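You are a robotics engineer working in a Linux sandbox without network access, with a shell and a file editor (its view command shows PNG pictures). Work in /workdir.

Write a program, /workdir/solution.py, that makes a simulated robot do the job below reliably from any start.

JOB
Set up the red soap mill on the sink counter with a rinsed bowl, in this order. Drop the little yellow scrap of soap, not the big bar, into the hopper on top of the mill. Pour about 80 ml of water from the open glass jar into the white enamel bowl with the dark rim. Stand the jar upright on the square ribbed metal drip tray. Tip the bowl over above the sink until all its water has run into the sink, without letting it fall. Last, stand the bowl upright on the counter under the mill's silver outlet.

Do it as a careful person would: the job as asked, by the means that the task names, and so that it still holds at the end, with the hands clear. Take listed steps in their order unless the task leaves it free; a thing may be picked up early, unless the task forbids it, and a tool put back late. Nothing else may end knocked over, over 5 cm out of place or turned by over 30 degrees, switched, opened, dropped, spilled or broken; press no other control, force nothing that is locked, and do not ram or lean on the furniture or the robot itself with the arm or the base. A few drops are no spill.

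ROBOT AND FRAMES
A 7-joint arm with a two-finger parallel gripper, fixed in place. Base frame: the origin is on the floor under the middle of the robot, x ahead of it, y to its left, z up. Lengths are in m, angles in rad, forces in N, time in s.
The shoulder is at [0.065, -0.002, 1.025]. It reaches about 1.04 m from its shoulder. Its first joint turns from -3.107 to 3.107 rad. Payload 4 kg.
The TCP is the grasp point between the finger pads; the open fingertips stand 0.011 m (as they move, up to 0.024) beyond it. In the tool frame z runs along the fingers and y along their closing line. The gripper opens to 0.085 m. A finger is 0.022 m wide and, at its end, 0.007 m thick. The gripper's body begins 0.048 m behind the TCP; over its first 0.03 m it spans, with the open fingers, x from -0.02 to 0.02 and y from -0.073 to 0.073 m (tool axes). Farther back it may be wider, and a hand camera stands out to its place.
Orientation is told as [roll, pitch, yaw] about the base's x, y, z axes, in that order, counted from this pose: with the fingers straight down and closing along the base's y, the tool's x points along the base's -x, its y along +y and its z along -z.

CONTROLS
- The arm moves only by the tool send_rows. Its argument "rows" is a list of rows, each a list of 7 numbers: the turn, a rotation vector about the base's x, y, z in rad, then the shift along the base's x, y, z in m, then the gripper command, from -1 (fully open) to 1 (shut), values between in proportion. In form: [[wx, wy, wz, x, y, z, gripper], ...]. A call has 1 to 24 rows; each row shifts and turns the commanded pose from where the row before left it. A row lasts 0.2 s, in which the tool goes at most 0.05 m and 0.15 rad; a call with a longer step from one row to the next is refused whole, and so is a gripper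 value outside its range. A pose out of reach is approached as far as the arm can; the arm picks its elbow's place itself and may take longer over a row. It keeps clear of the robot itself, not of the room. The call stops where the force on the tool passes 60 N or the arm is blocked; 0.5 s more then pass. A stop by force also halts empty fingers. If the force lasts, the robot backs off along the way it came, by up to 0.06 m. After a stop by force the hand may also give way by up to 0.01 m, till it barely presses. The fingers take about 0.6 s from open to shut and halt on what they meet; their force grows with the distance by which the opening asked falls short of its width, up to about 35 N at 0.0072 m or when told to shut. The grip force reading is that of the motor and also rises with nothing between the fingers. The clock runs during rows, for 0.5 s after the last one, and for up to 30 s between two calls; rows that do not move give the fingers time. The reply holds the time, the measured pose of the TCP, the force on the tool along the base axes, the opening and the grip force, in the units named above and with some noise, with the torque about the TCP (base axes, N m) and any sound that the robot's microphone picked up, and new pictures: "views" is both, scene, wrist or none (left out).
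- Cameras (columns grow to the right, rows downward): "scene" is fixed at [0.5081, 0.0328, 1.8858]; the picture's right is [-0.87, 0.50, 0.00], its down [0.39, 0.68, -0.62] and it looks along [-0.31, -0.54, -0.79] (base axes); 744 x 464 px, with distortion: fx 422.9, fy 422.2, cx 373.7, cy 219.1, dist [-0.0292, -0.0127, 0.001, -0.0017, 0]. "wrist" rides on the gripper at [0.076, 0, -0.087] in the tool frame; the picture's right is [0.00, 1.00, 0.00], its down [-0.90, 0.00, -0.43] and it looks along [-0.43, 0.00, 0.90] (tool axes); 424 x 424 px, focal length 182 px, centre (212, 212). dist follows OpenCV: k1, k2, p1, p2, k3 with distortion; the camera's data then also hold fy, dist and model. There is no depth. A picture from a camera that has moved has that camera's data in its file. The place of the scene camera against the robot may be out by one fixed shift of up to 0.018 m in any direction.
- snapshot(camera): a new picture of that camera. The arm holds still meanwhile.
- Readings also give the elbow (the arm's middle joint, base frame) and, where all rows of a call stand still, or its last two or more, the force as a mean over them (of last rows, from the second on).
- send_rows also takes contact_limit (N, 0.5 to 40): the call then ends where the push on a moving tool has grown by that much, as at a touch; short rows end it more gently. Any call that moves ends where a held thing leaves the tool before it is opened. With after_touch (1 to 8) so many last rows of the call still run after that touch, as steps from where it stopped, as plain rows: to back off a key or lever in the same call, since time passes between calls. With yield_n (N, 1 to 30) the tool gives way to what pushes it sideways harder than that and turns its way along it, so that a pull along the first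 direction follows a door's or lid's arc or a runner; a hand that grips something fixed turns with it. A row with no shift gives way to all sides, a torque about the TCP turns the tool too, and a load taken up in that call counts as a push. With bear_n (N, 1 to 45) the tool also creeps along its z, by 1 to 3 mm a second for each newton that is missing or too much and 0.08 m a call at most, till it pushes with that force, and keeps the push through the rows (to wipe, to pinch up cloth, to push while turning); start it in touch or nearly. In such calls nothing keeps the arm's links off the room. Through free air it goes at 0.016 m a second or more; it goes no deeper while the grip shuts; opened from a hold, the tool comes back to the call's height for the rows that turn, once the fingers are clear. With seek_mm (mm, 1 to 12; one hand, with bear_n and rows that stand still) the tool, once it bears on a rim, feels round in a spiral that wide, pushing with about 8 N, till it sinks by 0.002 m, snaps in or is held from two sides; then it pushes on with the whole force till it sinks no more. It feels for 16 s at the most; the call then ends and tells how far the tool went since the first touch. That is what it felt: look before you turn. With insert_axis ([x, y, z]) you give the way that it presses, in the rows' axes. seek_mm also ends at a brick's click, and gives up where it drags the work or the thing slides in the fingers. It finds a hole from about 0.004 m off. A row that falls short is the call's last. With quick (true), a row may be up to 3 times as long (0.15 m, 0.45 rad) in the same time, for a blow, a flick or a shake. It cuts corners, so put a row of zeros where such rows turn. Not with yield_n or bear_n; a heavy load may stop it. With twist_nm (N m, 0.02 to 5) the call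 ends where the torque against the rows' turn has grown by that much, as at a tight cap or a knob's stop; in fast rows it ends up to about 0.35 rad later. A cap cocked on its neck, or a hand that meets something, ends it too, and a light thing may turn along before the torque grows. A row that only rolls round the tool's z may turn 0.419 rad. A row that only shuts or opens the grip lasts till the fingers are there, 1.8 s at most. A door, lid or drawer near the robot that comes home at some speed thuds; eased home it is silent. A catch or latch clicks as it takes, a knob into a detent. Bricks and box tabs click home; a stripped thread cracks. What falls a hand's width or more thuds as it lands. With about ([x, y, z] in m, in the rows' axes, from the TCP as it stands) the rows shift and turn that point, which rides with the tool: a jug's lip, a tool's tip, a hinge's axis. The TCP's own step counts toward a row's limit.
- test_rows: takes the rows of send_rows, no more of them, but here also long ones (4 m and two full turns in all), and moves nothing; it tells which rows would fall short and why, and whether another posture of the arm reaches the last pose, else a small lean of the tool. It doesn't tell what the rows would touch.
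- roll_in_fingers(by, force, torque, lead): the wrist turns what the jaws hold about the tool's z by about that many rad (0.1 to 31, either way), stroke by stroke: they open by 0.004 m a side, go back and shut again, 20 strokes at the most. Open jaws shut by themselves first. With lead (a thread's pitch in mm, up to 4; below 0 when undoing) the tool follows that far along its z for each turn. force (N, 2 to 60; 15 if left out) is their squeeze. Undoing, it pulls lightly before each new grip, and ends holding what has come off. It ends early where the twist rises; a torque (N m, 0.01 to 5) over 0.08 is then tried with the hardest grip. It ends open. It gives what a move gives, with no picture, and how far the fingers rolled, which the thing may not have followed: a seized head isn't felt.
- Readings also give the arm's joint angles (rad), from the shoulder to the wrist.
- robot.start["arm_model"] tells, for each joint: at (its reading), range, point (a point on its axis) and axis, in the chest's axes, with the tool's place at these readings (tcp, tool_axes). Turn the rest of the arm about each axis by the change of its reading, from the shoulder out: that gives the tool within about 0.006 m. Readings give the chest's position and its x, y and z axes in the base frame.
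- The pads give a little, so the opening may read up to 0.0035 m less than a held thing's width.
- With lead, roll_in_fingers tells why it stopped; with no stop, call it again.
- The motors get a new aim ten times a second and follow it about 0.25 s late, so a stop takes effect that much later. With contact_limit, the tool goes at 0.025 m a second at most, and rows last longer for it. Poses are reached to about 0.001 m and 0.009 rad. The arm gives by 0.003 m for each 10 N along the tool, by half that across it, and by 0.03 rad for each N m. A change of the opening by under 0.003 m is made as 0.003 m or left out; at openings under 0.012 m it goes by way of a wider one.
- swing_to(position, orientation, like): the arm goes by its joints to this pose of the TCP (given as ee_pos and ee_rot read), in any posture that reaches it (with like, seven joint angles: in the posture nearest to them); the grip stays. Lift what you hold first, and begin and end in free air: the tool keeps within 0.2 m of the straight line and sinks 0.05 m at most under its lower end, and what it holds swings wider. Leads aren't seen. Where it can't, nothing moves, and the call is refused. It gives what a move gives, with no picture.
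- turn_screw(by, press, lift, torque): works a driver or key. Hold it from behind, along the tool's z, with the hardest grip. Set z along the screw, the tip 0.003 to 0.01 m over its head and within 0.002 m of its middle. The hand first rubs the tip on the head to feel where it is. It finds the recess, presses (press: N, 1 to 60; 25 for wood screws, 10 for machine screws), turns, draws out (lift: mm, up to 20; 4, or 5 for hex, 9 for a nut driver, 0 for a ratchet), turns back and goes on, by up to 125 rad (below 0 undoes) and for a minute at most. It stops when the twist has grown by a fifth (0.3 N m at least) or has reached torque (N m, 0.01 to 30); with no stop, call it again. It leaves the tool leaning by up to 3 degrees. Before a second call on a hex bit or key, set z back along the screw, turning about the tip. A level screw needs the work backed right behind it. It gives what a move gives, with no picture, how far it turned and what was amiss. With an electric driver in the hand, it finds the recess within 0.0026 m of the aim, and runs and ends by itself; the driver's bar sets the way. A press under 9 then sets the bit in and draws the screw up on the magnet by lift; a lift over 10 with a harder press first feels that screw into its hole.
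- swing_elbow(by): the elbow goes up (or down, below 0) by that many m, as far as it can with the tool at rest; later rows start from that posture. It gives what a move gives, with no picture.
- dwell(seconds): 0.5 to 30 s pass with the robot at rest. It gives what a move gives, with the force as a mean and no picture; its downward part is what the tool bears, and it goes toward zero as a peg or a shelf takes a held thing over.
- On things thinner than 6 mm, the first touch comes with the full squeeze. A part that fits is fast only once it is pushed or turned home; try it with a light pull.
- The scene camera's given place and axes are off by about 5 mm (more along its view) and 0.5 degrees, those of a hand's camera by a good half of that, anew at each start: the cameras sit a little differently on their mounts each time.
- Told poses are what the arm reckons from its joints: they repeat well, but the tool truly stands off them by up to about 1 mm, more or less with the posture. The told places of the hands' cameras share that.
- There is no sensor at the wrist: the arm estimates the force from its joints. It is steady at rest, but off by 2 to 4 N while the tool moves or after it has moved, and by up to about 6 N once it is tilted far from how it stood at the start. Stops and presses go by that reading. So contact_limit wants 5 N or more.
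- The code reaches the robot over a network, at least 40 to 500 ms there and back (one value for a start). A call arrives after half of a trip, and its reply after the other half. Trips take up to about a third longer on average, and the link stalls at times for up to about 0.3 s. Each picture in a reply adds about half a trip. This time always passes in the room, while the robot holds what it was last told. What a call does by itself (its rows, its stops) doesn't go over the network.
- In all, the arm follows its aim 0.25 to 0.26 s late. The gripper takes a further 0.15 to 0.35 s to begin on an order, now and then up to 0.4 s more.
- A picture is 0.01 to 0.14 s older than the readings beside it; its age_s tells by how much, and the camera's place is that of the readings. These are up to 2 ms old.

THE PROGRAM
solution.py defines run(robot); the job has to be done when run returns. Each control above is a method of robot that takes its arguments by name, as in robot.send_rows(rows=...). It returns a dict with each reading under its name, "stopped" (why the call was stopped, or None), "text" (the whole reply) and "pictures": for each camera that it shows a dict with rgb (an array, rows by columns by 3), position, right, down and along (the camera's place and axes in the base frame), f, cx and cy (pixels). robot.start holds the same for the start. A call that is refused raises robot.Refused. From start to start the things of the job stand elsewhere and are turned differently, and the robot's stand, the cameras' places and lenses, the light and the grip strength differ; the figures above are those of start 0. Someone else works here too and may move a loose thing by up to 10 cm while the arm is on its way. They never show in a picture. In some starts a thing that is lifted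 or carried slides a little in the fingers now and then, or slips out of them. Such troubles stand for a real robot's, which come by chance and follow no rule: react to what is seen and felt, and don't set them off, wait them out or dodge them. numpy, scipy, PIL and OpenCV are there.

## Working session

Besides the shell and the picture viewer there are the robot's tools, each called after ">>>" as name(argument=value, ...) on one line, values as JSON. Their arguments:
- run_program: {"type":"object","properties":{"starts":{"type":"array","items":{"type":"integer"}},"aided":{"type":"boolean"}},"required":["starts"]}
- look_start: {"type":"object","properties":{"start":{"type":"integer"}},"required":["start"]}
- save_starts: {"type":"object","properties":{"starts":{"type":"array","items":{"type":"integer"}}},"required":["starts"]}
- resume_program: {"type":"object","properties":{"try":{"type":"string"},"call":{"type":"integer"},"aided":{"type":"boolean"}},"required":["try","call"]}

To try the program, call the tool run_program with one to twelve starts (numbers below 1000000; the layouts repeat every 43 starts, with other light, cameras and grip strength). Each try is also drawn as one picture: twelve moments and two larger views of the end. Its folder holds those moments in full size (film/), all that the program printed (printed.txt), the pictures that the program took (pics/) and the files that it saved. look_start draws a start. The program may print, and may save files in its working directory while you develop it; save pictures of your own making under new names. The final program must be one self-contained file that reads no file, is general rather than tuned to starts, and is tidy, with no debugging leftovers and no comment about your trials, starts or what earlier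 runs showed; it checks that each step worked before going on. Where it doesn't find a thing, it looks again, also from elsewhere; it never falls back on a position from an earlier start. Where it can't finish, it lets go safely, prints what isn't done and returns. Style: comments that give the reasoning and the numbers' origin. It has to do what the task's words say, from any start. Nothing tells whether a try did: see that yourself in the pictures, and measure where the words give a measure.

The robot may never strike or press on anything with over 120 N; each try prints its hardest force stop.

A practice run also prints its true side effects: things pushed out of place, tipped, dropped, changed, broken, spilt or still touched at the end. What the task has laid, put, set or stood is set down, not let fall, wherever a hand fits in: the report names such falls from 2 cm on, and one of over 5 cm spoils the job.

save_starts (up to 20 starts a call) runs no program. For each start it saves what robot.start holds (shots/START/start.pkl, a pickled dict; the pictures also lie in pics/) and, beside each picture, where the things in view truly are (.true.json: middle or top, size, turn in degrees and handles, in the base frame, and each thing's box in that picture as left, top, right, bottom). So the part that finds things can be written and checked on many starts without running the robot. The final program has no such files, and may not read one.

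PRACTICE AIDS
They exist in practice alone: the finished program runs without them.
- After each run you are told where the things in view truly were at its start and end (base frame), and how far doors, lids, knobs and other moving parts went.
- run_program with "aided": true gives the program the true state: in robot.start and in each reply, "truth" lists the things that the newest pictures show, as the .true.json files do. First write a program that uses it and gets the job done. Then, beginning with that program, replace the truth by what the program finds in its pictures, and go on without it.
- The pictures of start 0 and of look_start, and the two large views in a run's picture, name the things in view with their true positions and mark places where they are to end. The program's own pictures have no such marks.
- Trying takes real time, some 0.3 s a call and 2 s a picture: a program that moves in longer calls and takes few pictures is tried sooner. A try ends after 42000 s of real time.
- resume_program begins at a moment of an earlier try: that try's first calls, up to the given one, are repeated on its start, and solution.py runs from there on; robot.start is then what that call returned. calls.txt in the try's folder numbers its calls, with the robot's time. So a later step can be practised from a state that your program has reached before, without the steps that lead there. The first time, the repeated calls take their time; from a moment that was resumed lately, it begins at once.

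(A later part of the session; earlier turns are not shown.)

>>> run_program(starts=[159,160,163,169,171,175,177,179,186,189,198,238])

```text
start 159: the program ran to its end; ended at 241 s after 124 calls; force stops 0; side effects: none; picture: runs/037_start159/film.png
truly, at the start (base frame, m): soap end middle [0.208, -0.686, 0.916], turned -17.0 degrees; soap mill hopper top [0.021, -0.658, 1.086], turned -135.0 degrees; glass jar middle [0.019, -0.515, 0.996], turned 143.0 degrees; enamel bowl middle [0.271, -0.412, 0.94], turned -143.0 degrees; drip tray top [0.373, -0.631, 0.911], turned 135.0 degrees; sink bowl middle [0.648, -0.266, 0.752], turned -135.0 degrees; mill catch spot top [0.083, -0.595, 0.91], turned 135.0 degrees
truly, at the end (base frame, m): soap mill hopper top [0.021, -0.658, 1.086], turned -135.0 degrees; glass jar middle [0.377, -0.631, 1.0], turned 127.0 degrees; enamel bowl middle [0.083, -0.596, 0.94], turned 163.0 degrees; drip tray top [0.373, -0.631, 0.911], turned 135.0 degrees; sink bowl middle [0.648, -0.266, 0.752], turned -135.0 degrees; mill catch spot top [0.083, -0.595, 0.91], turned 135.0 degrees; soap mill crank middle [0.009, -0.67, 1.045], turned to 0.0 degrees (shut 0.0, open 360.0); soap mill pusher middle [0.141, -0.735, 0.951], turned -135.0 degrees; ribbed drip tray middle [0.373, -0.631, 0.916], turned 135.0 degrees; iron water filter tap middle [0.381, -0.722, 1.229], turned to 0.0 degrees (shut 0.0, open 90.0); conditioner dispenser plunger middle [0.23, -0.88, 1.178], slid to -0.0 (shut 0.0, open 0.022); dosing cup middle [-0.093, -0.843, 0.948], turned -135.0 degrees
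truly, parts that move: iron water filter tap turns from 0 (shut) to 90 (open) degrees: 0 at the start, 0 to 0 on the way, 0 at the end; conditioner dispenser plunger slides from 0 (shut) to 22 (open) mm: -0 at the start, -0 to -0 on the way, -0 at the end; detergent dispenser plunger slides from 0 (shut) to 22 (open) mm: -0 at the start, -0 to -0 on the way, -0 at the end; soap mill crank turns from 0 (shut) to 360 (open) degrees: -0 at the start, -0 to -0 on the way, 0 at the end; token meter slide slides from 0 (shut) to 60 (open) mm: -0 at the start, -0 to -0 on the way, -0 at the end; top wash counter drawer slides from 0 (shut) to 475 (open) mm: 0 at the start, 0 to 0 on the way, 0 at the end; second wash counter drawer slides from 0 (shut) to 475 (open) mm: 0 at the start, 0 to 0 on the way, 0 at the end; tap lever turns from 0 (shut) to 40 (open) degrees: -0 at the start, -0 to -0 on the way, -0 at the end
Poured about 80 ml.
All steps are done.

start 160: the program ran to its end; ended at 235 s after 129 calls; force stops 0; side effects: none; picture: runs/037_start160/film.png
truly, at the start (base frame, m): soap end middle [0.088, -0.63, 0.916], turned 38.0 degrees; soap mill hopper top [-0.014, -0.693, 1.086], turned -135.0 degrees; glass jar middle [0.168, -0.52, 0.996], turned -26.0 degrees; enamel bowl middle [0.243, -0.385, 0.94], turned -145.0 degrees; drip tray top [0.287, -0.655, 0.911], turned 135.0 degrees; sink bowl middle [0.613, -0.302, 0.752], turned -135.0 degrees; mill catch spot top [0.048, -0.631, 0.91], turned 135.0 degrees; sponge middle [0.727, 0.119, 0.926]; tap spout middle [0.723, -0.412, 1.182], turned to 0.0 degrees (shut 0.0, open 60.0)
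truly, at the end (base frame, m): soap end middle [-0.021, -0.686, 1.097], turned 40.0 degrees; soap mill hopper top [-0.014, -0.693, 1.086], turned -135.0 degrees; glass jar middle [0.289, -0.653, 1.0], turned -41.0 degrees; enamel bowl middle [0.048, -0.63, 0.94], turned -165.0 degrees; drip tray top [0.287, -0.655, 0.911], turned 135.0 degrees; sink bowl middle [0.613, -0.302, 0.752], turned -135.0 degrees; mill catch spot top [0.048, -0.631, 0.91], turned 135.0 degrees; soap mill crank middle [-0.026, -0.705, 1.045], turned to -0.0 degrees (shut 0.0, open 360.0); soap mill pusher middle [0.106, -0.771, 0.951], turned -135.0 degrees; ribbed drip tray middle [0.287, -0.655, 0.916], turned 135.0 degrees; top wash counter drawer middle [0.048, -0.767, 0.787], slid to 0.0 (shut 0.0, open 0.475); iron water filter tap middle [0.346, -0.757, 1.229], turned to 0.0 degrees (shut 0.0, open 90.0); conditioner dispenser plunger middle [0.194, -0.916, 1.178], slid to -0.0 (shut 0.0, open 0.022); laundry soap bar middle [0.499, -0.683, 0.927], turned -135.0 degrees; dosing cup middle [-0.18, -0.867, 0.948], turned -135.0 degrees; second wash counter drawer middle [0.048, -0.767, 0.641], slid to 0.0 (shut 0.0, open 0.475)
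truly, parts that move: tap spout turns from 0 (shut) to 60 (open) degrees: 0 at the start, 0 to 0 on the way, 0 at the end; tap lever turns from 0 (shut) to 40 (open) degrees: -0 at the start, -0 to -0 on the way, -0 at the end; iron water filter tap turns from 0 (shut) to 90 (open) degrees: 0 at the start, 0 to 0 on the way, 0 at the end; soap mill crank turns from 0 (shut) to 360 (open) degrees: -0 at the start, -0 to -0 on the way, -0 at the end; conditioner dispenser plunger slides from 0 (shut) to 22 (open) mm: -0 at the start, -0 to -0 on the way, -0 at the end; top wash counter drawer slides from 0 (shut) to 475 (open) mm: 0 at the start, 0 to 0 on the way, 0 at the end; detergent dispenser plunger slides from 0 (shut) to 22 (open) mm: -0 at the start, -0 to -0 on the way, -0 at the end; second wash counter drawer slides from 0 (shut) to 475 (open) mm: 0 at the start, 0 to 0 on the way, 0 at the end
Poured about 74 ml.
All steps are done.

start 163: the program ran to its end; ended at 249 s after 131 calls; force stops 0; side effects: none; picture: runs/037_start163/film.png
truly, at the start (base frame, m): soap end middle [0.129, -0.692, 0.916], turned -168.0 degrees; soap mill hopper top [0.021, -0.728, 1.086], turned -135.0 degrees; glass jar middle [0.141, -0.522, 0.996], turned 83.0 degrees; enamel bowl middle [0.265, -0.436, 0.94], turned 60.0 degrees; drip tray top [0.33, -0.698, 0.911], turned 135.0 degrees; sink bowl middle [0.648, -0.337, 0.752], turned -135.0 degrees; mill catch spot top [0.083, -0.666, 0.91], turned 135.0 degrees; sponge middle [0.763, 0.084, 0.926]; sponge middle [0.835, 0.156, 0.926]
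truly, at the end (base frame, m): soap end middle [0.033, -0.734, 1.097], turned -142.0 degrees; soap mill hopper top [0.021, -0.728, 1.086], turned -135.0 degrees; glass jar middle [0.326, -0.697, 1.0], turned 53.0 degrees; enamel bowl middle [0.083, -0.667, 0.94], turned 8.0 degrees; drip tray top [0.33, -0.698, 0.911], turned 135.0 degrees; sink bowl middle [0.648, -0.337, 0.752], turned -135.0 degrees; mill catch spot top [0.083, -0.666, 0.91], turned 135.0 degrees; soap mill crank middle [0.009, -0.74, 1.045], turned to -0.0 degrees (shut 0.0, open 360.0); soap mill pusher middle [0.141, -0.806, 0.951], turned -135.0 degrees; ribbed drip tray middle [0.33, -0.698, 0.916], turned 135.0 degrees; top wash counter drawer middle [0.083, -0.803, 0.787], slid to 0.0 (shut 0.0, open 0.475); iron water filter tap middle [0.381, -0.793, 1.229], turned to 0.0 degrees (shut 0.0, open 90.0); conditioner dispenser plunger middle [0.23, -0.951, 1.178], slid to -0.0 (shut 0.0, open 0.022); laundry soap bar middle [0.542, -0.726, 0.927], turned -135.0 degrees; dosing cup middle [-0.136, -0.91, 0.948], turned -135.0 degrees; second wash counter drawer middle [0.083, -0.803, 0.641], slid to 0.0 (shut 0.0, open 0.475)
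truly, parts that move: tap spout turns from 0 (shut) to 60 (open) degrees: 0 at the start, 0 to 0 on the way, 0 at the end; tap lever turns from 0 (shut) to 40 (open) degrees: -0 at the start, -0 to -0 on the way, -0 at the end; iron water filter tap turns from 0 (shut) to 90 (open) degrees: 0 at the start, 0 to 0 on the way, 0 at the end; soap mill crank turns from 0 (shut) to 360 (open) degrees: -0 at the start, -0 to -0 on the way, -0 at the end; conditioner dispenser plunger slides from 0 (shut) to 22 (open) mm: -0 at the start, -0 to -0 on the way, -0 at the end; top wash counter drawer slides from 0 (shut) to 475 (open) mm: 0 at the start, 0 to 0 on the way, 0 at the end; detergent dispenser plunger slides from 0 (shut) to 22 (open) mm: -0 at the start, -0 to -0 on the way, -0 at the end; second wash counter drawer slides from 0 (shut) to 475 (open) mm: 0 at the start, 0 to 0 on the way, 0 at the end
Poured about 77 ml.
All steps are done.

start 169: the program ran to its end; ended at 228 s after 117 calls; force stops 0; side effects: none; picture: runs/037_start169/film.png
truly, at the start (base frame, m): soap end middle [0.494, 0.071, 0.916], turned -9.0 degrees; soap mill hopper top [0.728, 0.021, 1.086], turned -45.0 degrees; glass jar middle [0.582, 0.152, 0.996], turned -108.0 degrees; enamel bowl middle [0.453, 0.234, 0.94], turned 90.0 degrees; drip tray top [0.754, 0.321, 0.911], turned -135.0 degrees; sink bowl middle [0.337, 0.648, 0.752], turned -45.0 degrees; mill catch spot top [0.666, 0.083, 0.91], turned -135.0 degrees; soap mill crank middle [0.74, 0.009, 1.045], turned to -0.0 degrees (shut 0.0, open 360.0)
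truly, at the end (base frame, m): soap end middle [0.727, 0.011, 1.091], turned -45.0 degrees; soap mill hopper top [0.728, 0.021, 1.086], turned -45.0 degrees; glass jar middle [0.751, 0.322, 1.0], turned -122.0 degrees; enamel bowl middle [0.666, 0.085, 0.94], turned 100.0 degrees; drip tray top [0.754, 0.321, 0.911], turned -135.0 degrees; sink bowl middle [0.337, 0.648, 0.752], turned -45.0 degrees; mill catch spot top [0.666, 0.083, 0.91], turned -135.0 degrees; soap mill crank middle [0.74, 0.009, 1.045], turned to 0.0 degrees (shut 0.0, open 360.0); soap mill pusher middle [0.806, 0.141, 0.951], turned -45.0 degrees; ribbed drip tray middle [0.754, 0.321, 0.916], turned -135.0 degrees; top wash counter drawer middle [0.803, 0.083, 0.787], slid to 0.0 (shut 0.0, open 0.475); iron water filter tap middle [0.793, 0.381, 1.229], turned to 0.0 degrees (shut 0.0, open 90.0); conditioner dispenser plunger middle [0.951, 0.23, 1.178], slid to -0.0 (shut 0.0, open 0.022); laundry soap bar middle [0.782, 0.533, 0.927], turned -45.0 degrees
truly, parts that move: soap mill crank turns from 0 (shut) to 360 (open) degrees: -0 at the start, -0 to -0 on the way, 0 at the end; iron water filter tap turns from 0 (shut) to 90 (open) degrees: 0 at the start, 0 to 0 on the way, 0 at the end; conditioner dispenser plunger slides from 0 (shut) to 22 (open) mm: -0 at the start, -0 to -0 on the way, -0 at the end; top wash counter drawer slides from 0 (shut) to 475 (open) mm: 0 at the start, 0 to 0 on the way, 0 at the end; detergent dispenser plunger slides from 0 (shut) to 22 (open) mm: -0 at the start, -0 to -0 on the way, -0 at the end; second wash counter drawer slides from 0 (shut) to 475 (open) mm: 0 at the start, 0 to 0 on the way, 0 at the end; tap spout turns from 0 (shut) to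 60 (open) degrees: 0 at the start, 0 to 0 on the way, 0 at the end; tap lever turns from 0 (shut) to 40 (open) degrees: -0 at the start, -0 to -0 on the way, -0 at the end
Poured about 74 ml.
All steps are done.

start 171: the program ran to its end; ended at 238 s after 119 calls; force stops 0; side effects: none; picture: runs/037_start171/film.png
truly, at the start (base frame, m): soap end middle [0.568, -0.271, 0.916], turned 70.0 degrees; soap mill hopper top [0.48, -0.35, 1.086], turned -90.0 degrees; glass jar middle [0.623, -0.038, 0.996], turned 156.0 degrees; enamel bowl middle [0.417, 0.03, 0.94], turned -93.0 degrees; drip tray top [0.71, -0.18, 0.911], turned -180.0 degrees; sink bowl middle [0.646, 0.37, 0.752], turned -90.0 degrees; mill catch spot top [0.48, -0.262, 0.91], turned -180.0 degrees; soap mill pusher middle [0.62, -0.32, 0.951], turned -90.0 degrees; ribbed drip tray middle [0.71, -0.18, 0.916], turned -180.0 degrees; iron water filter tap middle [0.78, -0.141, 1.229], turned to 0.0 degrees (shut 0.0, open 90.0)
truly, at the end (base frame, m): glass jar middle [0.708, -0.18, 1.0], turned -161.0 degrees; enamel bowl middle [0.481, -0.261, 0.94], turned -131.0 degrees; drip tray top [0.71, -0.18, 0.911], turned 180.0 degrees; sink bowl middle [0.646, 0.37, 0.752], turned -90.0 degrees; mill catch spot top [0.48, -0.262, 0.91], turned -180.0 degrees; soap mill pusher middle [0.62, -0.32, 0.951], turned -90.0 degrees; ribbed drip tray middle [0.71, -0.18, 0.916], turned 180.0 degrees; top wash counter drawer middle [0.577, -0.359, 0.787], slid to 0.0 (shut 0.0, open 0.475); iron water filter tap middle [0.78, -0.141, 1.229], turned to 0.0 degrees (shut 0.0, open 90.0); conditioner dispenser plunger middle [0.785, -0.36, 1.178], slid to -0.0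 (shut 0.0, open 0.022); laundry soap bar middle [0.88, -0.05, 0.927], turned -90.0 degrees
truly, parts that move: iron water filter tap turns from 0 (shut) to 90 (open) degrees: 0 at the start, 0 to 0 on the way, 0 at the end; conditioner dispenser plunger slides from 0 (shut) to 22 (open) mm: -0 at the start, -0 to -0 on the way, -0 at the end; top wash counter drawer slides from 0 (shut) to 475 (open) mm: 0 at the start, 0 to 0 on the way, 0 at the end; detergent dispenser plunger slides from 0 (shut) to 22 (open) mm: -0 at the start, -0 to -0 on the way, -0 at the end; soap mill crank turns from 0 (shut) to 360 (open) degrees: -0 at the start, -0 to -0 on the way, -0 at the end; second wash counter drawer slides from 0 (shut) to 475 (open) mm: 0 at the start, 0 to 0 on the way, 0 at the end; tap spout turns from 0 (shut) to 60 (open) degrees: 0 at the start, 0 to 0 on the way, 0 at the end; tap lever turns from 0 (shut) to 40 (open) degrees: -0 at the start, -0 to -0 on the way, -0 at the end
Poured about 93 ml.
All steps are done.

start 175: the program ran to its end; ended at 253 s after 121 calls; force stops 0; side effects: none; picture: runs/037_start175/film.png
truly, at the start (base frame, m): soap end middle [0.088, -0.557, 0.916], turned 42.0 degrees; soap mill hopper top [-0.014, -0.764, 1.086], turned -135.0 degrees; glass jar middle [0.044, -0.668, 0.996], turned 40.0 degrees; enamel bowl middle [0.309, -0.514, 0.94], turned 134.0 degrees; drip tray top [0.291, -0.73, 0.911], turned 135.0 degrees; sink bowl middle [0.613, -0.372, 0.752], turned -135.0 degrees; mill catch spot top [0.048, -0.701, 0.91], turned 135.0 degrees; sponge middle [0.727, 0.049, 0.926]; sponge middle [0.8, 0.121, 0.926]; kettle switch middle [0.895, -0.1, 0.948], turned to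 0.0 degrees (shut 0.0, open 14.0)
truly, at the end (base frame, m): soap end middle [-0.013, -0.766, 1.092], turned -157.0 degrees; soap mill hopper top [-0.014, -0.764, 1.086], turned -135.0 degrees; glass jar middle [0.294, -0.729, 1.0], turned 24.0 degrees; enamel bowl middle [0.047, -0.702, 0.94], turned 93.0 degrees; drip tray top [0.291, -0.73, 0.911], turned 135.0 degrees; sink bowl middle [0.613, -0.372, 0.752], turned -135.0 degrees; mill catch spot top [0.048, -0.701, 0.91], turned 135.0 degrees; soap mill crank middle [-0.026, -0.776, 1.045], turned to 0.0 degrees (shut 0.0, open 360.0); soap mill pusher middle [0.106, -0.841, 0.951], turned -135.0 degrees; ribbed drip tray middle [0.291, -0.73, 0.916], turned 135.0 degrees; top wash counter drawer middle [0.048, -0.838, 0.787], slid to 0.0 (shut 0.0, open 0.475); iron water filter tap middle [0.346, -0.828, 1.229], turned to 0.0 degrees (shut 0.0, open 90.0); conditioner dispenser plunger middle [0.194, -0.986, 1.178], slid to -0.0 (shut 0.0, open 0.022); laundry soap bar middle [0.503, -0.758, 0.927], turned -135.0 degrees; dosing cup middle [-0.175, -0.942, 0.948], turned -135.0 degrees; second wash counter drawer middle [0.048, -0.838, 0.641], slid to 0.0 (shut 0.0, open 0.475)
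truly, parts that move: kettle switch turns from 0 (shut) to 14 (open) degrees: 0 at the start, 0 to 0 on the way, 0 at the end; tap spout turns from 0 (shut) to 60 (open) degrees: 0 at the start, 0 to 0 on the way, 0 at the end; tap lever turns from 0 (shut) to 40 (open) degrees: -0 at the start, -0 to -0 on the way, -0 at the end; iron water filter tap turns from 0 (shut) to 90 (open) degrees: 0 at the start, 0 to 0 on the way, 0 at the end; soap mill crank turns from 0 (shut) to 360 (open) degrees: -0 at the start, -0 to -0 on the way, 0 at the end; conditioner dispenser plunger slides from 0 (shut) to 22 (open) mm: -0 at the start, -0 to -0 on the way, -0 at the end; top wash counter drawer slides from 0 (shut) to 475 (open) mm: 0 at the start, 0 to 0 on the way, 0 at the end; detergent dispenser plunger slides from 0 (shut) to 22 (open) mm: -0 at the start, -0 to -0 on the way, -0 at the end
Poured about 83 ml.
All steps are done.

start 177: the program ran to its end; ended at 243 s after 135 calls; force stops 0; side effects: none; picture: runs/037_start177/film.png
truly, at the start (base frame, m): soap end middle [0.234, -0.531, 0.916], turned 159.0 degrees; soap mill hopper top [0.057, -0.693, 1.086], turned -135.0 degrees; glass jar middle [0.088, -0.581, 0.996], turned -71.0 degrees; enamel bowl middle [0.311, -0.375, 0.94], turned -43.0 degrees; drip tray top [0.349, -0.646, 0.911], turned 135.0 degrees; sink bowl middle [0.683, -0.302, 0.752], turned -135.0 degrees; mill catch spot top [0.119, -0.631, 0.91], turned 135.0 degrees; sponge middle [0.798, 0.119, 0.926]; sponge middle [0.871, 0.192, 0.926]
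truly, at the end (base frame, m): soap end middle [0.067, -0.694, 1.091], turned 45.0 degrees; soap mill hopper top [0.057, -0.693, 1.086], turned -135.0 degrees; glass jar middle [0.351, -0.647, 1.0], turned -55.0 degrees; enamel bowl middle [0.118, -0.63, 0.94], turned -82.0 degrees; drip tray top [0.349, -0.646, 0.911], turned 135.0 degrees; sink bowl middle [0.683, -0.302, 0.752], turned -135.0 degrees; mill catch spot top [0.119, -0.631, 0.91], turned 135.0 degrees; soap mill crank middle [0.045, -0.705, 1.045], turned to 0.0 degrees (shut 0.0, open 360.0); ribbed drip tray middle [0.349, -0.646, 0.916], turned 135.0 degrees; soap mill pusher middle [0.177, -0.771, 0.951], turned -135.0 degrees; top wash counter drawer middle [0.119, -0.767, 0.787], slid to 0.0 (shut 0.0, open 0.475); iron water filter tap middle [0.417, -0.757, 1.229], turned to 0.0 degrees (shut 0.0, open 90.0); conditioner dispenser plunger middle [0.265, -0.916, 1.178], slid to -0.0 (shut 0.0, open 0.022); laundry soap bar middle [0.561, -0.675, 0.927], turned -135.0 degrees; dosing cup middle [-0.117, -0.858, 0.948], turned -135.0 degrees; second wash counter drawer middle [0.119, -0.767, 0.641], slid to 0.0 (shut 0.0, open 0.475)
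truly, parts that move: tap spout turns from 0 (shut) to 60 (open) degrees: 0 at the start, 0 to 0 on the way, 0 at the end; iron water filter tap turns from 0 (shut) to 90 (open) degrees: 0 at the start, 0 to 0 on the way, 0 at the end; soap mill crank turns from 0 (shut) to 360 (open) degrees: -0 at the start, -0 to -0 on the way, 0 at the end; conditioner dispenser plunger slides from 0 (shut) to 22 (open) mm: -0 at the start, -0 to -0 on the way, -0 at the end; top wash counter drawer slides from 0 (shut) to 475 (open) mm: 0 at the start, 0 to 0 on the way, 0 at the end; detergent dispenser plunger slides from 0 (shut) to 22 (open) mm: -0 at the start, -0 to -0 on the way, -0 at the end; second wash counter drawer slides from 0 (shut) to 475 (open) mm: 0 at the start, 0 to 0 on the way, 0 at the end; tap lever turns from 0 (shut) to 40 (open) degrees: -0 at the start, -0 to -0 on the way, -0 at the end
Poured about 79 ml.
All steps are done.

start 179: the program ran to its end; ended at 227 s after 118 calls; force stops 0; side effects: none; picture: runs/037_start179/film.png
truly, at the start (base frame, m): soap end middle [0.811, -0.138, 0.916], turned -75.0 degrees; soap mill hopper top [0.764, -0.014, 1.086], turned -45.0 degrees; glass jar middle [0.62, 0.043, 0.996], turned 168.0 degrees; enamel bowl middle [0.539, 0.144, 0.94], turned -145.0 degrees; drip tray top [0.804, 0.271, 0.911], turned -135.0 degrees; sink bowl middle [0.372, 0.613, 0.752], turned -45.0 degrees; mill catch spot top [0.701, 0.048, 0.91], turned -135.0 degrees; soap mill crank middle [0.776, -0.026, 1.045], turned to -0.0 degrees (shut 0.0, open 360.0); soap mill pusher middle [0.841, 0.106, 0.951], turned -45.0 degrees; ribbed drip tray middle [0.804, 0.271, 0.916], turned -135.0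 degrees; iron water filter tap middle [0.828, 0.346, 1.229], turned to 0.0 degrees (shut 0.0, open 90.0)
truly, at the end (base frame, m): soap end middle [0.758, -0.015, 1.091], turned -41.0 degrees; soap mill hopper top [0.764, -0.014, 1.086], turned -45.0 degrees; glass jar middle [0.803, 0.27, 1.0], turned 138.0 degrees; enamel bowl middle [0.701, 0.048, 0.94], turned -136.0 degrees; drip tray top [0.804, 0.271, 0.911], turned -135.0 degrees; sink bowl middle [0.372, 0.613, 0.752], turned -45.0 degrees; mill catch spot top [0.701, 0.048, 0.91], turned -135.0 degrees; soap mill crank middle [0.776, -0.026, 1.045], turned to -0.0 degrees (shut 0.0, open 360.0); soap mill pusher middle [0.841, 0.106, 0.951], turned -45.0 degrees; ribbed drip tray middle [0.804, 0.271, 0.916], turned -135.0 degrees; top wash counter drawer middle [0.838, 0.048, 0.787], slid to 0.0 (shut 0.0, open 0.475); iron water filter tap middle [0.828, 0.346, 1.229], turned to 0.0 degrees (shut 0.0, open 90.0); conditioner dispenser plunger middle [0.986, 0.194, 1.178], slid to -0.0 (shut 0.0, open 0.022); laundry soap bar middle [0.832, 0.483, 0.927], turned -45.0 degrees; second wash counter drawer middle [0.838, 0.048, 0.641], slid to 0.0 (shut 0.0, open 0.475)
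truly, parts that move: soap mill crank turns from 0 (shut) to 360 (open) degrees: -0 at the start, -0 to -0 on the way, -0 at the end; iron water filter tap turns from 0 (shut) to 90 (open) degrees: 0 at the start, 0 to 0 on the way, 0 at the end; conditioner dispenser plunger slides from 0 (shut) to 22 (open) mm: -0 at the start, -0 to -0 on the way, -0 at the end; top wash counter drawer slides from 0 (shut) to 475 (open) mm: 0 at the start, 0 to 0 on the way, 0 at the end; detergent dispenser plunger slides from 0 (shut) to 22 (open) mm: -0 at the start, -0 to -0 on the way, -0 at the end; second wash counter drawer slides from 0 (shut) to 475 (open) mm: 0 at the start, 0 to 0 on the way, 0 at the end; tap spout turns from 0 (shut) to 60 (open) degrees: 0 at the start, 0 to 0 on the way, 0 at the end; tap lever turns from 0 (shut) to 40 (open) degrees: -0 at the start, -0 to -0 on the way, -0 at the end
Poured about 71 ml.
All steps are done.

start 186: the program ran to its end; ended at 236 s after 136 calls; force stops 0; side effects: none; picture: runs/037_start186/film.png
truly, at the start (base frame, m): soap end middle [0.469, -0.681, 0.916], turned -79.0 degrees; soap mill hopper top [0.53, -0.55, 1.086], turned -90.0 degrees; glass jar middle [0.588, -0.357, 0.996], turned -177.0 degrees; enamel bowl middle [0.444, -0.277, 0.94], turned 71.0 degrees; drip tray top [0.76, -0.37, 0.911], turned -180.0 degrees; sink bowl middle [0.696, 0.17, 0.752], turned -90.0 degrees; mill catch spot top [0.53, -0.462, 0.91], turned -180.0 degrees
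truly, at the end (base frame, m): soap mill hopper top [0.53, -0.55, 1.086], turned -90.0 degrees; glass jar middle [0.761, -0.373, 1.0], turned -118.0 degrees; enamel bowl middle [0.529, -0.465, 0.94], turned 55.0 degrees; drip tray top [0.76, -0.37, 0.911], turned 180.0 degrees; sink bowl middle [0.696, 0.17, 0.752], turned -90.0 degrees; mill catch spot top [0.53, -0.462, 0.91], turned -180.0 degrees; soap mill crank middle [0.53, -0.567, 1.045], turned to -0.0 degrees (shut 0.0, open 360.0); soap mill pusher middle [0.67, -0.52, 0.951], turned -90.0 degrees; ribbed drip tray middle [0.76, -0.37, 0.916], turned 180.0 degrees; top wash counter drawer middle [0.627, -0.559, 0.787], slid to 0.0 (shut 0.0, open 0.475); iron water filter tap middle [0.83, -0.341, 1.229], turned to 0.0 degrees (shut 0.0, open 90.0); conditioner dispenser plunger middle [0.835, -0.56, 1.178], slid to -0.0 (shut 0.0, open 0.022); laundry soap bar middle [0.93, -0.24, 0.927], turned -90.0 degrees; second wash counter drawer middle [0.627, -0.559, 0.641], slid to 0.0 (shut 0.0, open 0.475)
truly, parts that move: soap mill crank turns from 0 (shut) to 360 (open) degrees: -0 at the start, -0 to -0 on the way, -0 at the end; iron water filter tap turns from 0 (shut) to 90 (open) degrees: 0 at the start, 0 to 0 on the way, 0 at the end; conditioner dispenser plunger slides from 0 (shut) to 22 (open) mm: -0 at the start, -0 to -0 on the way, -0 at the end; top wash counter drawer slides from 0 (shut) to 475 (open) mm: 0 at the start, 0 to 0 on the way, 0 at the end; detergent dispenser plunger slides from 0 (shut) to 22 (open) mm: -0 at the start, -0 to -0 on the way, -0 at the end; second wash counter drawer slides from 0 (shut) to 475 (open) mm: 0 at the start, 0 to 0 on the way, 0 at the end; tap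 spout turns from 0 (shut) to 60 (open) degrees: 0 at the start, 0 to 0 on the way, 0 at the end; tap lever turns from 0 (shut) to 40 (open) degrees: -0 at the start, -0 to -0 on the way, -0 at the end
Poured about 73 ml.
All steps are done.

start 189: the program ran to its end; ended at 255 s after 132 calls; force stops 0; side effects: none; picture: runs/037_start189/film.png
truly, at the start (base frame, m): soap end middle [0.685, -0.216, 0.916], turned -141.0 degrees; soap mill hopper top [0.728, -0.12, 1.086], turned -45.0 degrees; glass jar middle [0.651, -0.04, 0.996], turned -22.0 degrees; enamel bowl middle [0.535, 0.201, 0.94], turned -31.0 degrees; drip tray top [0.742, 0.233, 0.911], turned -135.0 degrees; sink bowl middle [0.337, 0.507, 0.752], turned -45.0 degrees; mill catch spot top [0.666, -0.058, 0.91], turned -135.0 degrees; soap mill crank middle [0.74, -0.132, 1.045], turned to -0.0 degrees (shut 0.0, open 360.0); iron water filter tap middle [0.793, 0.24, 1.229], turned to 0.0 degrees (shut 0.0, open 90.0); soap mill pusher middle [0.806, 0.0, 0.951], turned -45.0 degrees; ribbed drip tray middle [0.742, 0.233, 0.916], turned -135.0 degrees
truly, at the end (base frame, m): soap mill hopper top [0.728, -0.12, 1.086], turned -45.0 degrees; glass jar middle [0.741, 0.234, 1.0], turned 7.0 degrees; enamel bowl middle [0.665, -0.056, 0.94], turned -34.0 degrees; drip tray top [0.742, 0.233, 0.911], turned -135.0 degrees; sink bowl middle [0.337, 0.507, 0.752], turned -45.0 degrees; mill catch spot top [0.666, -0.058, 0.91], turned -135.0 degrees; soap mill crank middle [0.74, -0.132, 1.045], turned to 0.0 degrees (shut 0.0, open 360.0); soap mill pusher middle [0.806, 0.0, 0.951], turned -45.0 degrees; ribbed drip tray middle [0.742, 0.233, 0.916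], turned -135.0 degrees; top wash counter drawer middle [0.803, -0.058, 0.787], slid to 0.0 (shut 0.0, open 0.475); iron water filter tap middle [0.793, 0.24, 1.229], turned to 0.0 degrees (shut 0.0, open 90.0); conditioner dispenser plunger middle [0.951, 0.088, 1.178], slid to -0.0 (shut 0.0, open 0.022); dosing cup middle [0.955, -0.233, 0.948], turned -45.0 degrees
truly, parts that move: soap mill crank turns from 0 (shut) to 360 (open) degrees: -0 at the start, -0 to -0 on the way, 0 at the end; iron water filter tap turns from 0 (shut) to 90 (open) degrees: 0 at the start, 0 to 0 on the way, 0 at the end; conditioner dispenser plunger slides from 0 (shut) to 22 (open) mm: -0 at the start, -0 to -0 on the way, -0 at the end; detergent dispenser plunger slides from 0 (shut) to 22 (open) mm: -0 at the start, -0 to -0 on the way, -0 at the end; top wash counter drawer slides from 0 (shut) to 475 (open) mm: 0 at the start, 0 to 0 on the way, 0 at the end; second wash counter drawer slides from 0 (shut) to 475 (open) mm: 0 at the start, 0 to 0 on the way, 0 at the end; tap lever turns from 0 (shut) to 40 (open) degrees: -0 at the start, -0 to -0 on the way, -0 at the end; tap spout turns from 0 (shut) to 60 (open) degrees: 0 at the start, 0 to 0 on the way, 0 at the end
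Poured about 86 ml.
All steps are done.

start 198: the program ran to its end; ended at 275 s after 131 calls; force stops 0; side effects: none; picture: runs/037_start198/film.png
truly, at the start (base frame, m): soap end middle [0.071, -0.496, 0.916], turned -39.0 degrees; soap mill hopper top [0.092, -0.658, 1.086], turned -135.0 degrees; glass jar middle [0.018, -0.566, 0.996], turned 121.0 degrees; enamel bowl middle [0.206, -0.588, 0.94], turned -61.0 degrees; drip tray top [0.396, -0.679, 0.911], turned 135.0 degrees; sink bowl middle [0.719, -0.266, 0.752], turned -135.0 degrees; mill catch spot top [0.154, -0.595, 0.91], turned 135.0 degrees; sponge middle [0.833, 0.155, 0.926]
truly, at the end (base frame, m): soap mill hopper top [0.092, -0.658, 1.086], turned -135.0 degrees; glass jar middle [0.398, -0.679, 1.0], turned -180.0 degrees; enamel bowl middle [0.154, -0.596, 0.94], turned -116.0 degrees; drip tray top [0.396, -0.679, 0.911], turned 135.0 degrees; sink bowl middle [0.719, -0.266, 0.752], turned -135.0 degrees; mill catch spot top [0.154, -0.595, 0.91], turned 135.0 degrees; soap mill crank middle [0.08, -0.67, 1.045], turned to 0.0 degrees (shut 0.0, open 360.0); soap mill pusher middle [0.212, -0.735, 0.951], turned -135.0 degrees; ribbed drip tray middle [0.396, -0.679, 0.916], turned 135.0 degrees; top wash counter drawer middle [0.154, -0.732, 0.787], slid to 0.0 (shut 0.0, open 0.475); iron water filter tap middle [0.452, -0.722, 1.229], turned to 0.0 degrees (shut 0.0, open 90.0); conditioner dispenser plunger middle [0.301, -0.88, 1.178], slid to -0.0 (shut 0.0, open 0.022); laundry soap bar middle [0.608, -0.707, 0.927], turned -135.0 degrees
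truly, parts that move: tap spout turns from 0 (shut) to 60 (open) degrees: 0 at the start, 0 to 0 on the way, 0 at the end; iron water filter tap turns from 0 (shut) to 90 (open) degrees: 0 at the start, 0 to 0 on the way, 0 at the end; conditioner dispenser plunger slides from 0 (shut) to 22 (open) mm: -0 at the start, -0 to -0 on the way, -0 at the end; detergent dispenser plunger slides from 0 (shut) to 22 (open) mm: -0 at the start, -0 to -0 on the way, -0 at the end; soap mill crank turns from 0 (shut) to 360 (open) degrees: -0 at the start, -0 to -0 on the way, 0 at the end; top wash counter drawer slides from 0 (shut) to 475 (open) mm: 0 at the start, 0 to 0 on the way, 0 at the end; second wash counter drawer slides from 0 (shut) to 475 (open) mm: 0 at the start, 0 to 0 on the way, 0 at the end; tap lever turns from 0 (shut) to 40 (open) degrees: -0 at the start, -0 to -0 on the way, -0 at the end
Poured about 78 ml.
All steps are done.

start 238: the program ran to its end; ended at 277 s after 151 calls; force stops 0; side effects: none; picture: runs/037_start238/film.png
truly, at the start (base frame, m): soap end middle [0.403, 0.404, 0.916], turned -23.0 degrees; soap mill hopper top [0.516, 0.163, 1.086], turned -45.0 degrees; glass jar middle [0.622, 0.17, 0.996], turned -157.0 degrees; enamel bowl middle [0.264, 0.288, 0.94], turned -16.0 degrees; drip tray top [0.555, 0.449, 0.911], turned -135.0 degrees; sink bowl middle [0.125, 0.789, 0.752], turned -45.0 degrees; mill catch spot top [0.454, 0.225, 0.91], turned -135.0 degrees; soap mill crank middle [0.528, 0.151, 1.045], turned to -0.0 degrees (shut 0.0, open 360.0); dosing cup middle [0.767, -0.018, 0.948], turned -45.0 degrees; dryer tank middle [0.893, -0.231, 1.067], turned -45.0 degrees
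truly, at the end (base frame, m): soap mill hopper top [0.516, 0.163, 1.086], turned -45.0 degrees; glass jar middle [0.555, 0.451, 1.0], turned 128.0 degrees; enamel bowl middle [0.456, 0.223, 0.94], turned -23.0 degrees; drip tray top [0.555, 0.449, 0.911], turned -135.0 degrees; sink bowl middle [0.125, 0.789, 0.752], turned -45.0 degrees; mill catch spot top [0.454, 0.225, 0.91], turned -135.0 degrees; soap mill crank middle [0.528, 0.151, 1.045], turned to -0.0 degrees (shut 0.0, open 360.0); soap mill pusher middle [0.594, 0.283, 0.951], turned -45.0 degrees; ribbed drip tray middle [0.555, 0.449, 0.916], turned -135.0 degrees; top wash counter drawer middle [0.59, 0.225, 0.787], slid to 0.0 (shut 0.0, open 0.475); iron water filter tap middle [0.58, 0.523, 1.229], turned to 0.0 degrees (shut 0.0, open 90.0); conditioner dispenser plunger middle [0.739, 0.371, 1.178], slid to -0.0 (shut 0.0, open 0.022); laundry soap bar middle [0.583, 0.661, 0.927], turned -45.0 degrees; second wash counter drawer middle [0.59, 0.225, 0.641], slid to 0.0 (shut 0.0, open 0.475)
truly, parts that move: soap mill crank turns from 0 (shut) to 360 (open) degrees: -0 at the start, -0 to -0 on the way, -0 at the end; conditioner dispenser plunger slides from 0 (shut) to 22 (open) mm: -0 at the start, -0 to -0 on the way, -0 at the end; top wash counter drawer slides from 0 (shut) to 475 (open) mm: 0 at the start, 0 to 0 on the way, 0 at the end; detergent dispenser plunger slides from 0 (shut) to 22 (open) mm: -0 at the start, -0 to -0 on the way, -0 at the end; iron water filter tap turns from 0 (shut) to 90 (open) degrees: 0 at the start, 0 to 0 on the way, 0 at the end; second wash counter drawer slides from 0 (shut) to 475 (open) mm: 0 at the start, 0 to 0 on the way, 0 at the end;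 tap spout turns from 0 (shut) to 60 (open) degrees: 0 at the start, 0 to 0 on the way, 0 at the end; tap lever turns from 0 (shut) to 40 (open) degrees: -0 at the start, -0 to -0 on the way, -0 at the end
Poured about 79 ml.
All steps are done.
```

```bash
cd /workdir && export OMP_NUM_THREADS=1 OPENBLAS_NUM_THREADS=1 && md5sum solution.py final_037.py runs/037_start238/solution.py && python3 fin.py 037 && python3 - <<'E'
import glob,cv2,numpy as np
L=[]
for r in sorted(glob.glob('runs/037_*')):
    f=sorted(glob.glob(r+'/pics/*_scene.png'))[-1]; im=cv2.resize(cv2.imread(f),(496,309),interpolation=cv2.INTER_AREA); cv2.putText(im,r.split('start')[1],(4,18),0,0.6,(0,255,0),2); L.append(im)
cv2.imwrite('v/b.png',np.vstack([np.hstack(L[i:i+3]) for i in range(0,12,3)]))
E
```

```text
b98a6578d00491070c62c1c962cf4a95  solution.py
b98a6578d00491070c62c1c962cf4a95  final_037.py
b98a6578d00491070c62c1c962cf4a95  runs/037_start238/solution.py
```

View /workdir/v/a.png

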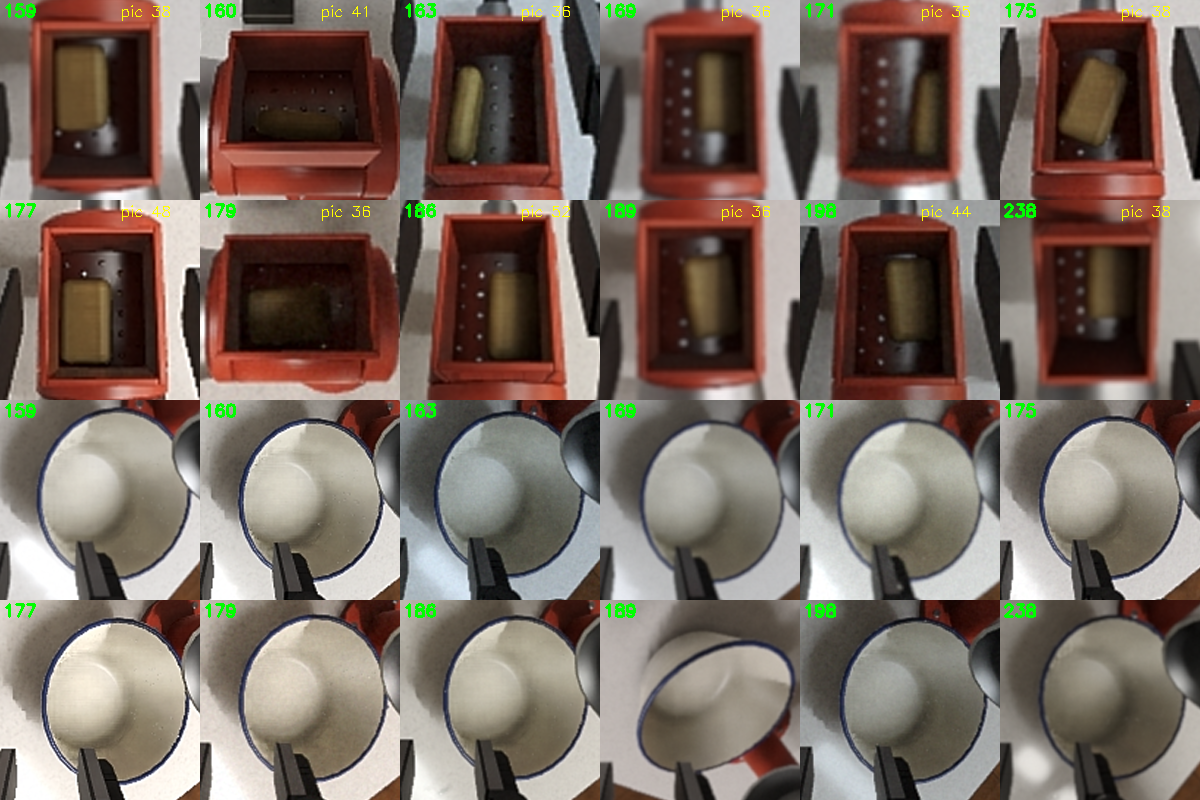

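View /workdir/v/b.png

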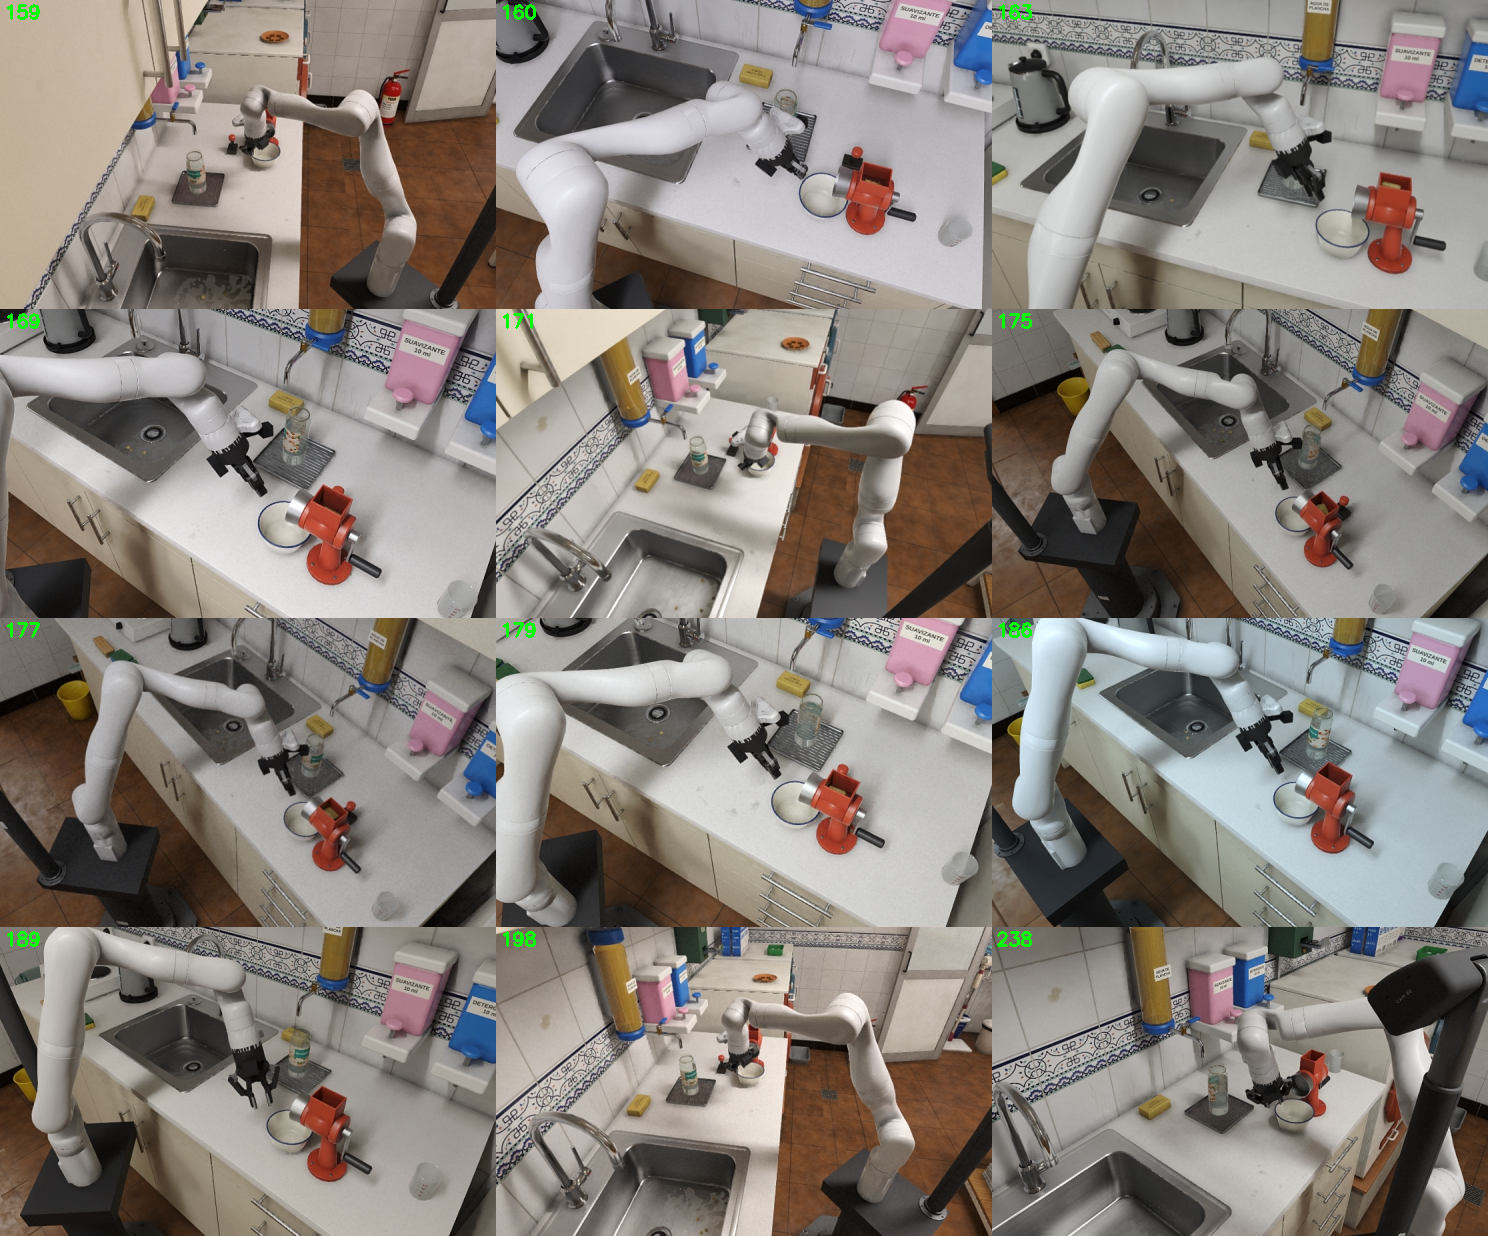

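```bash
cd /workdir && md5sum solution.py final_037.py && python3 -m py_compile solution.py && echo compiles && wc -l solution.py && grep -nE "open\(|pickle|truth|\.load\(|imread|imwrite|np\.save" solution.py || echo "no file reads/writes or truth use"
```

```text
b98a6578d00491070c62c1c962cf4a95  solution.py
b98a6578d00491070c62c1c962cf4a95  final_037.py
compiles
2108 solution.py
no file reads/writes or truth use
```

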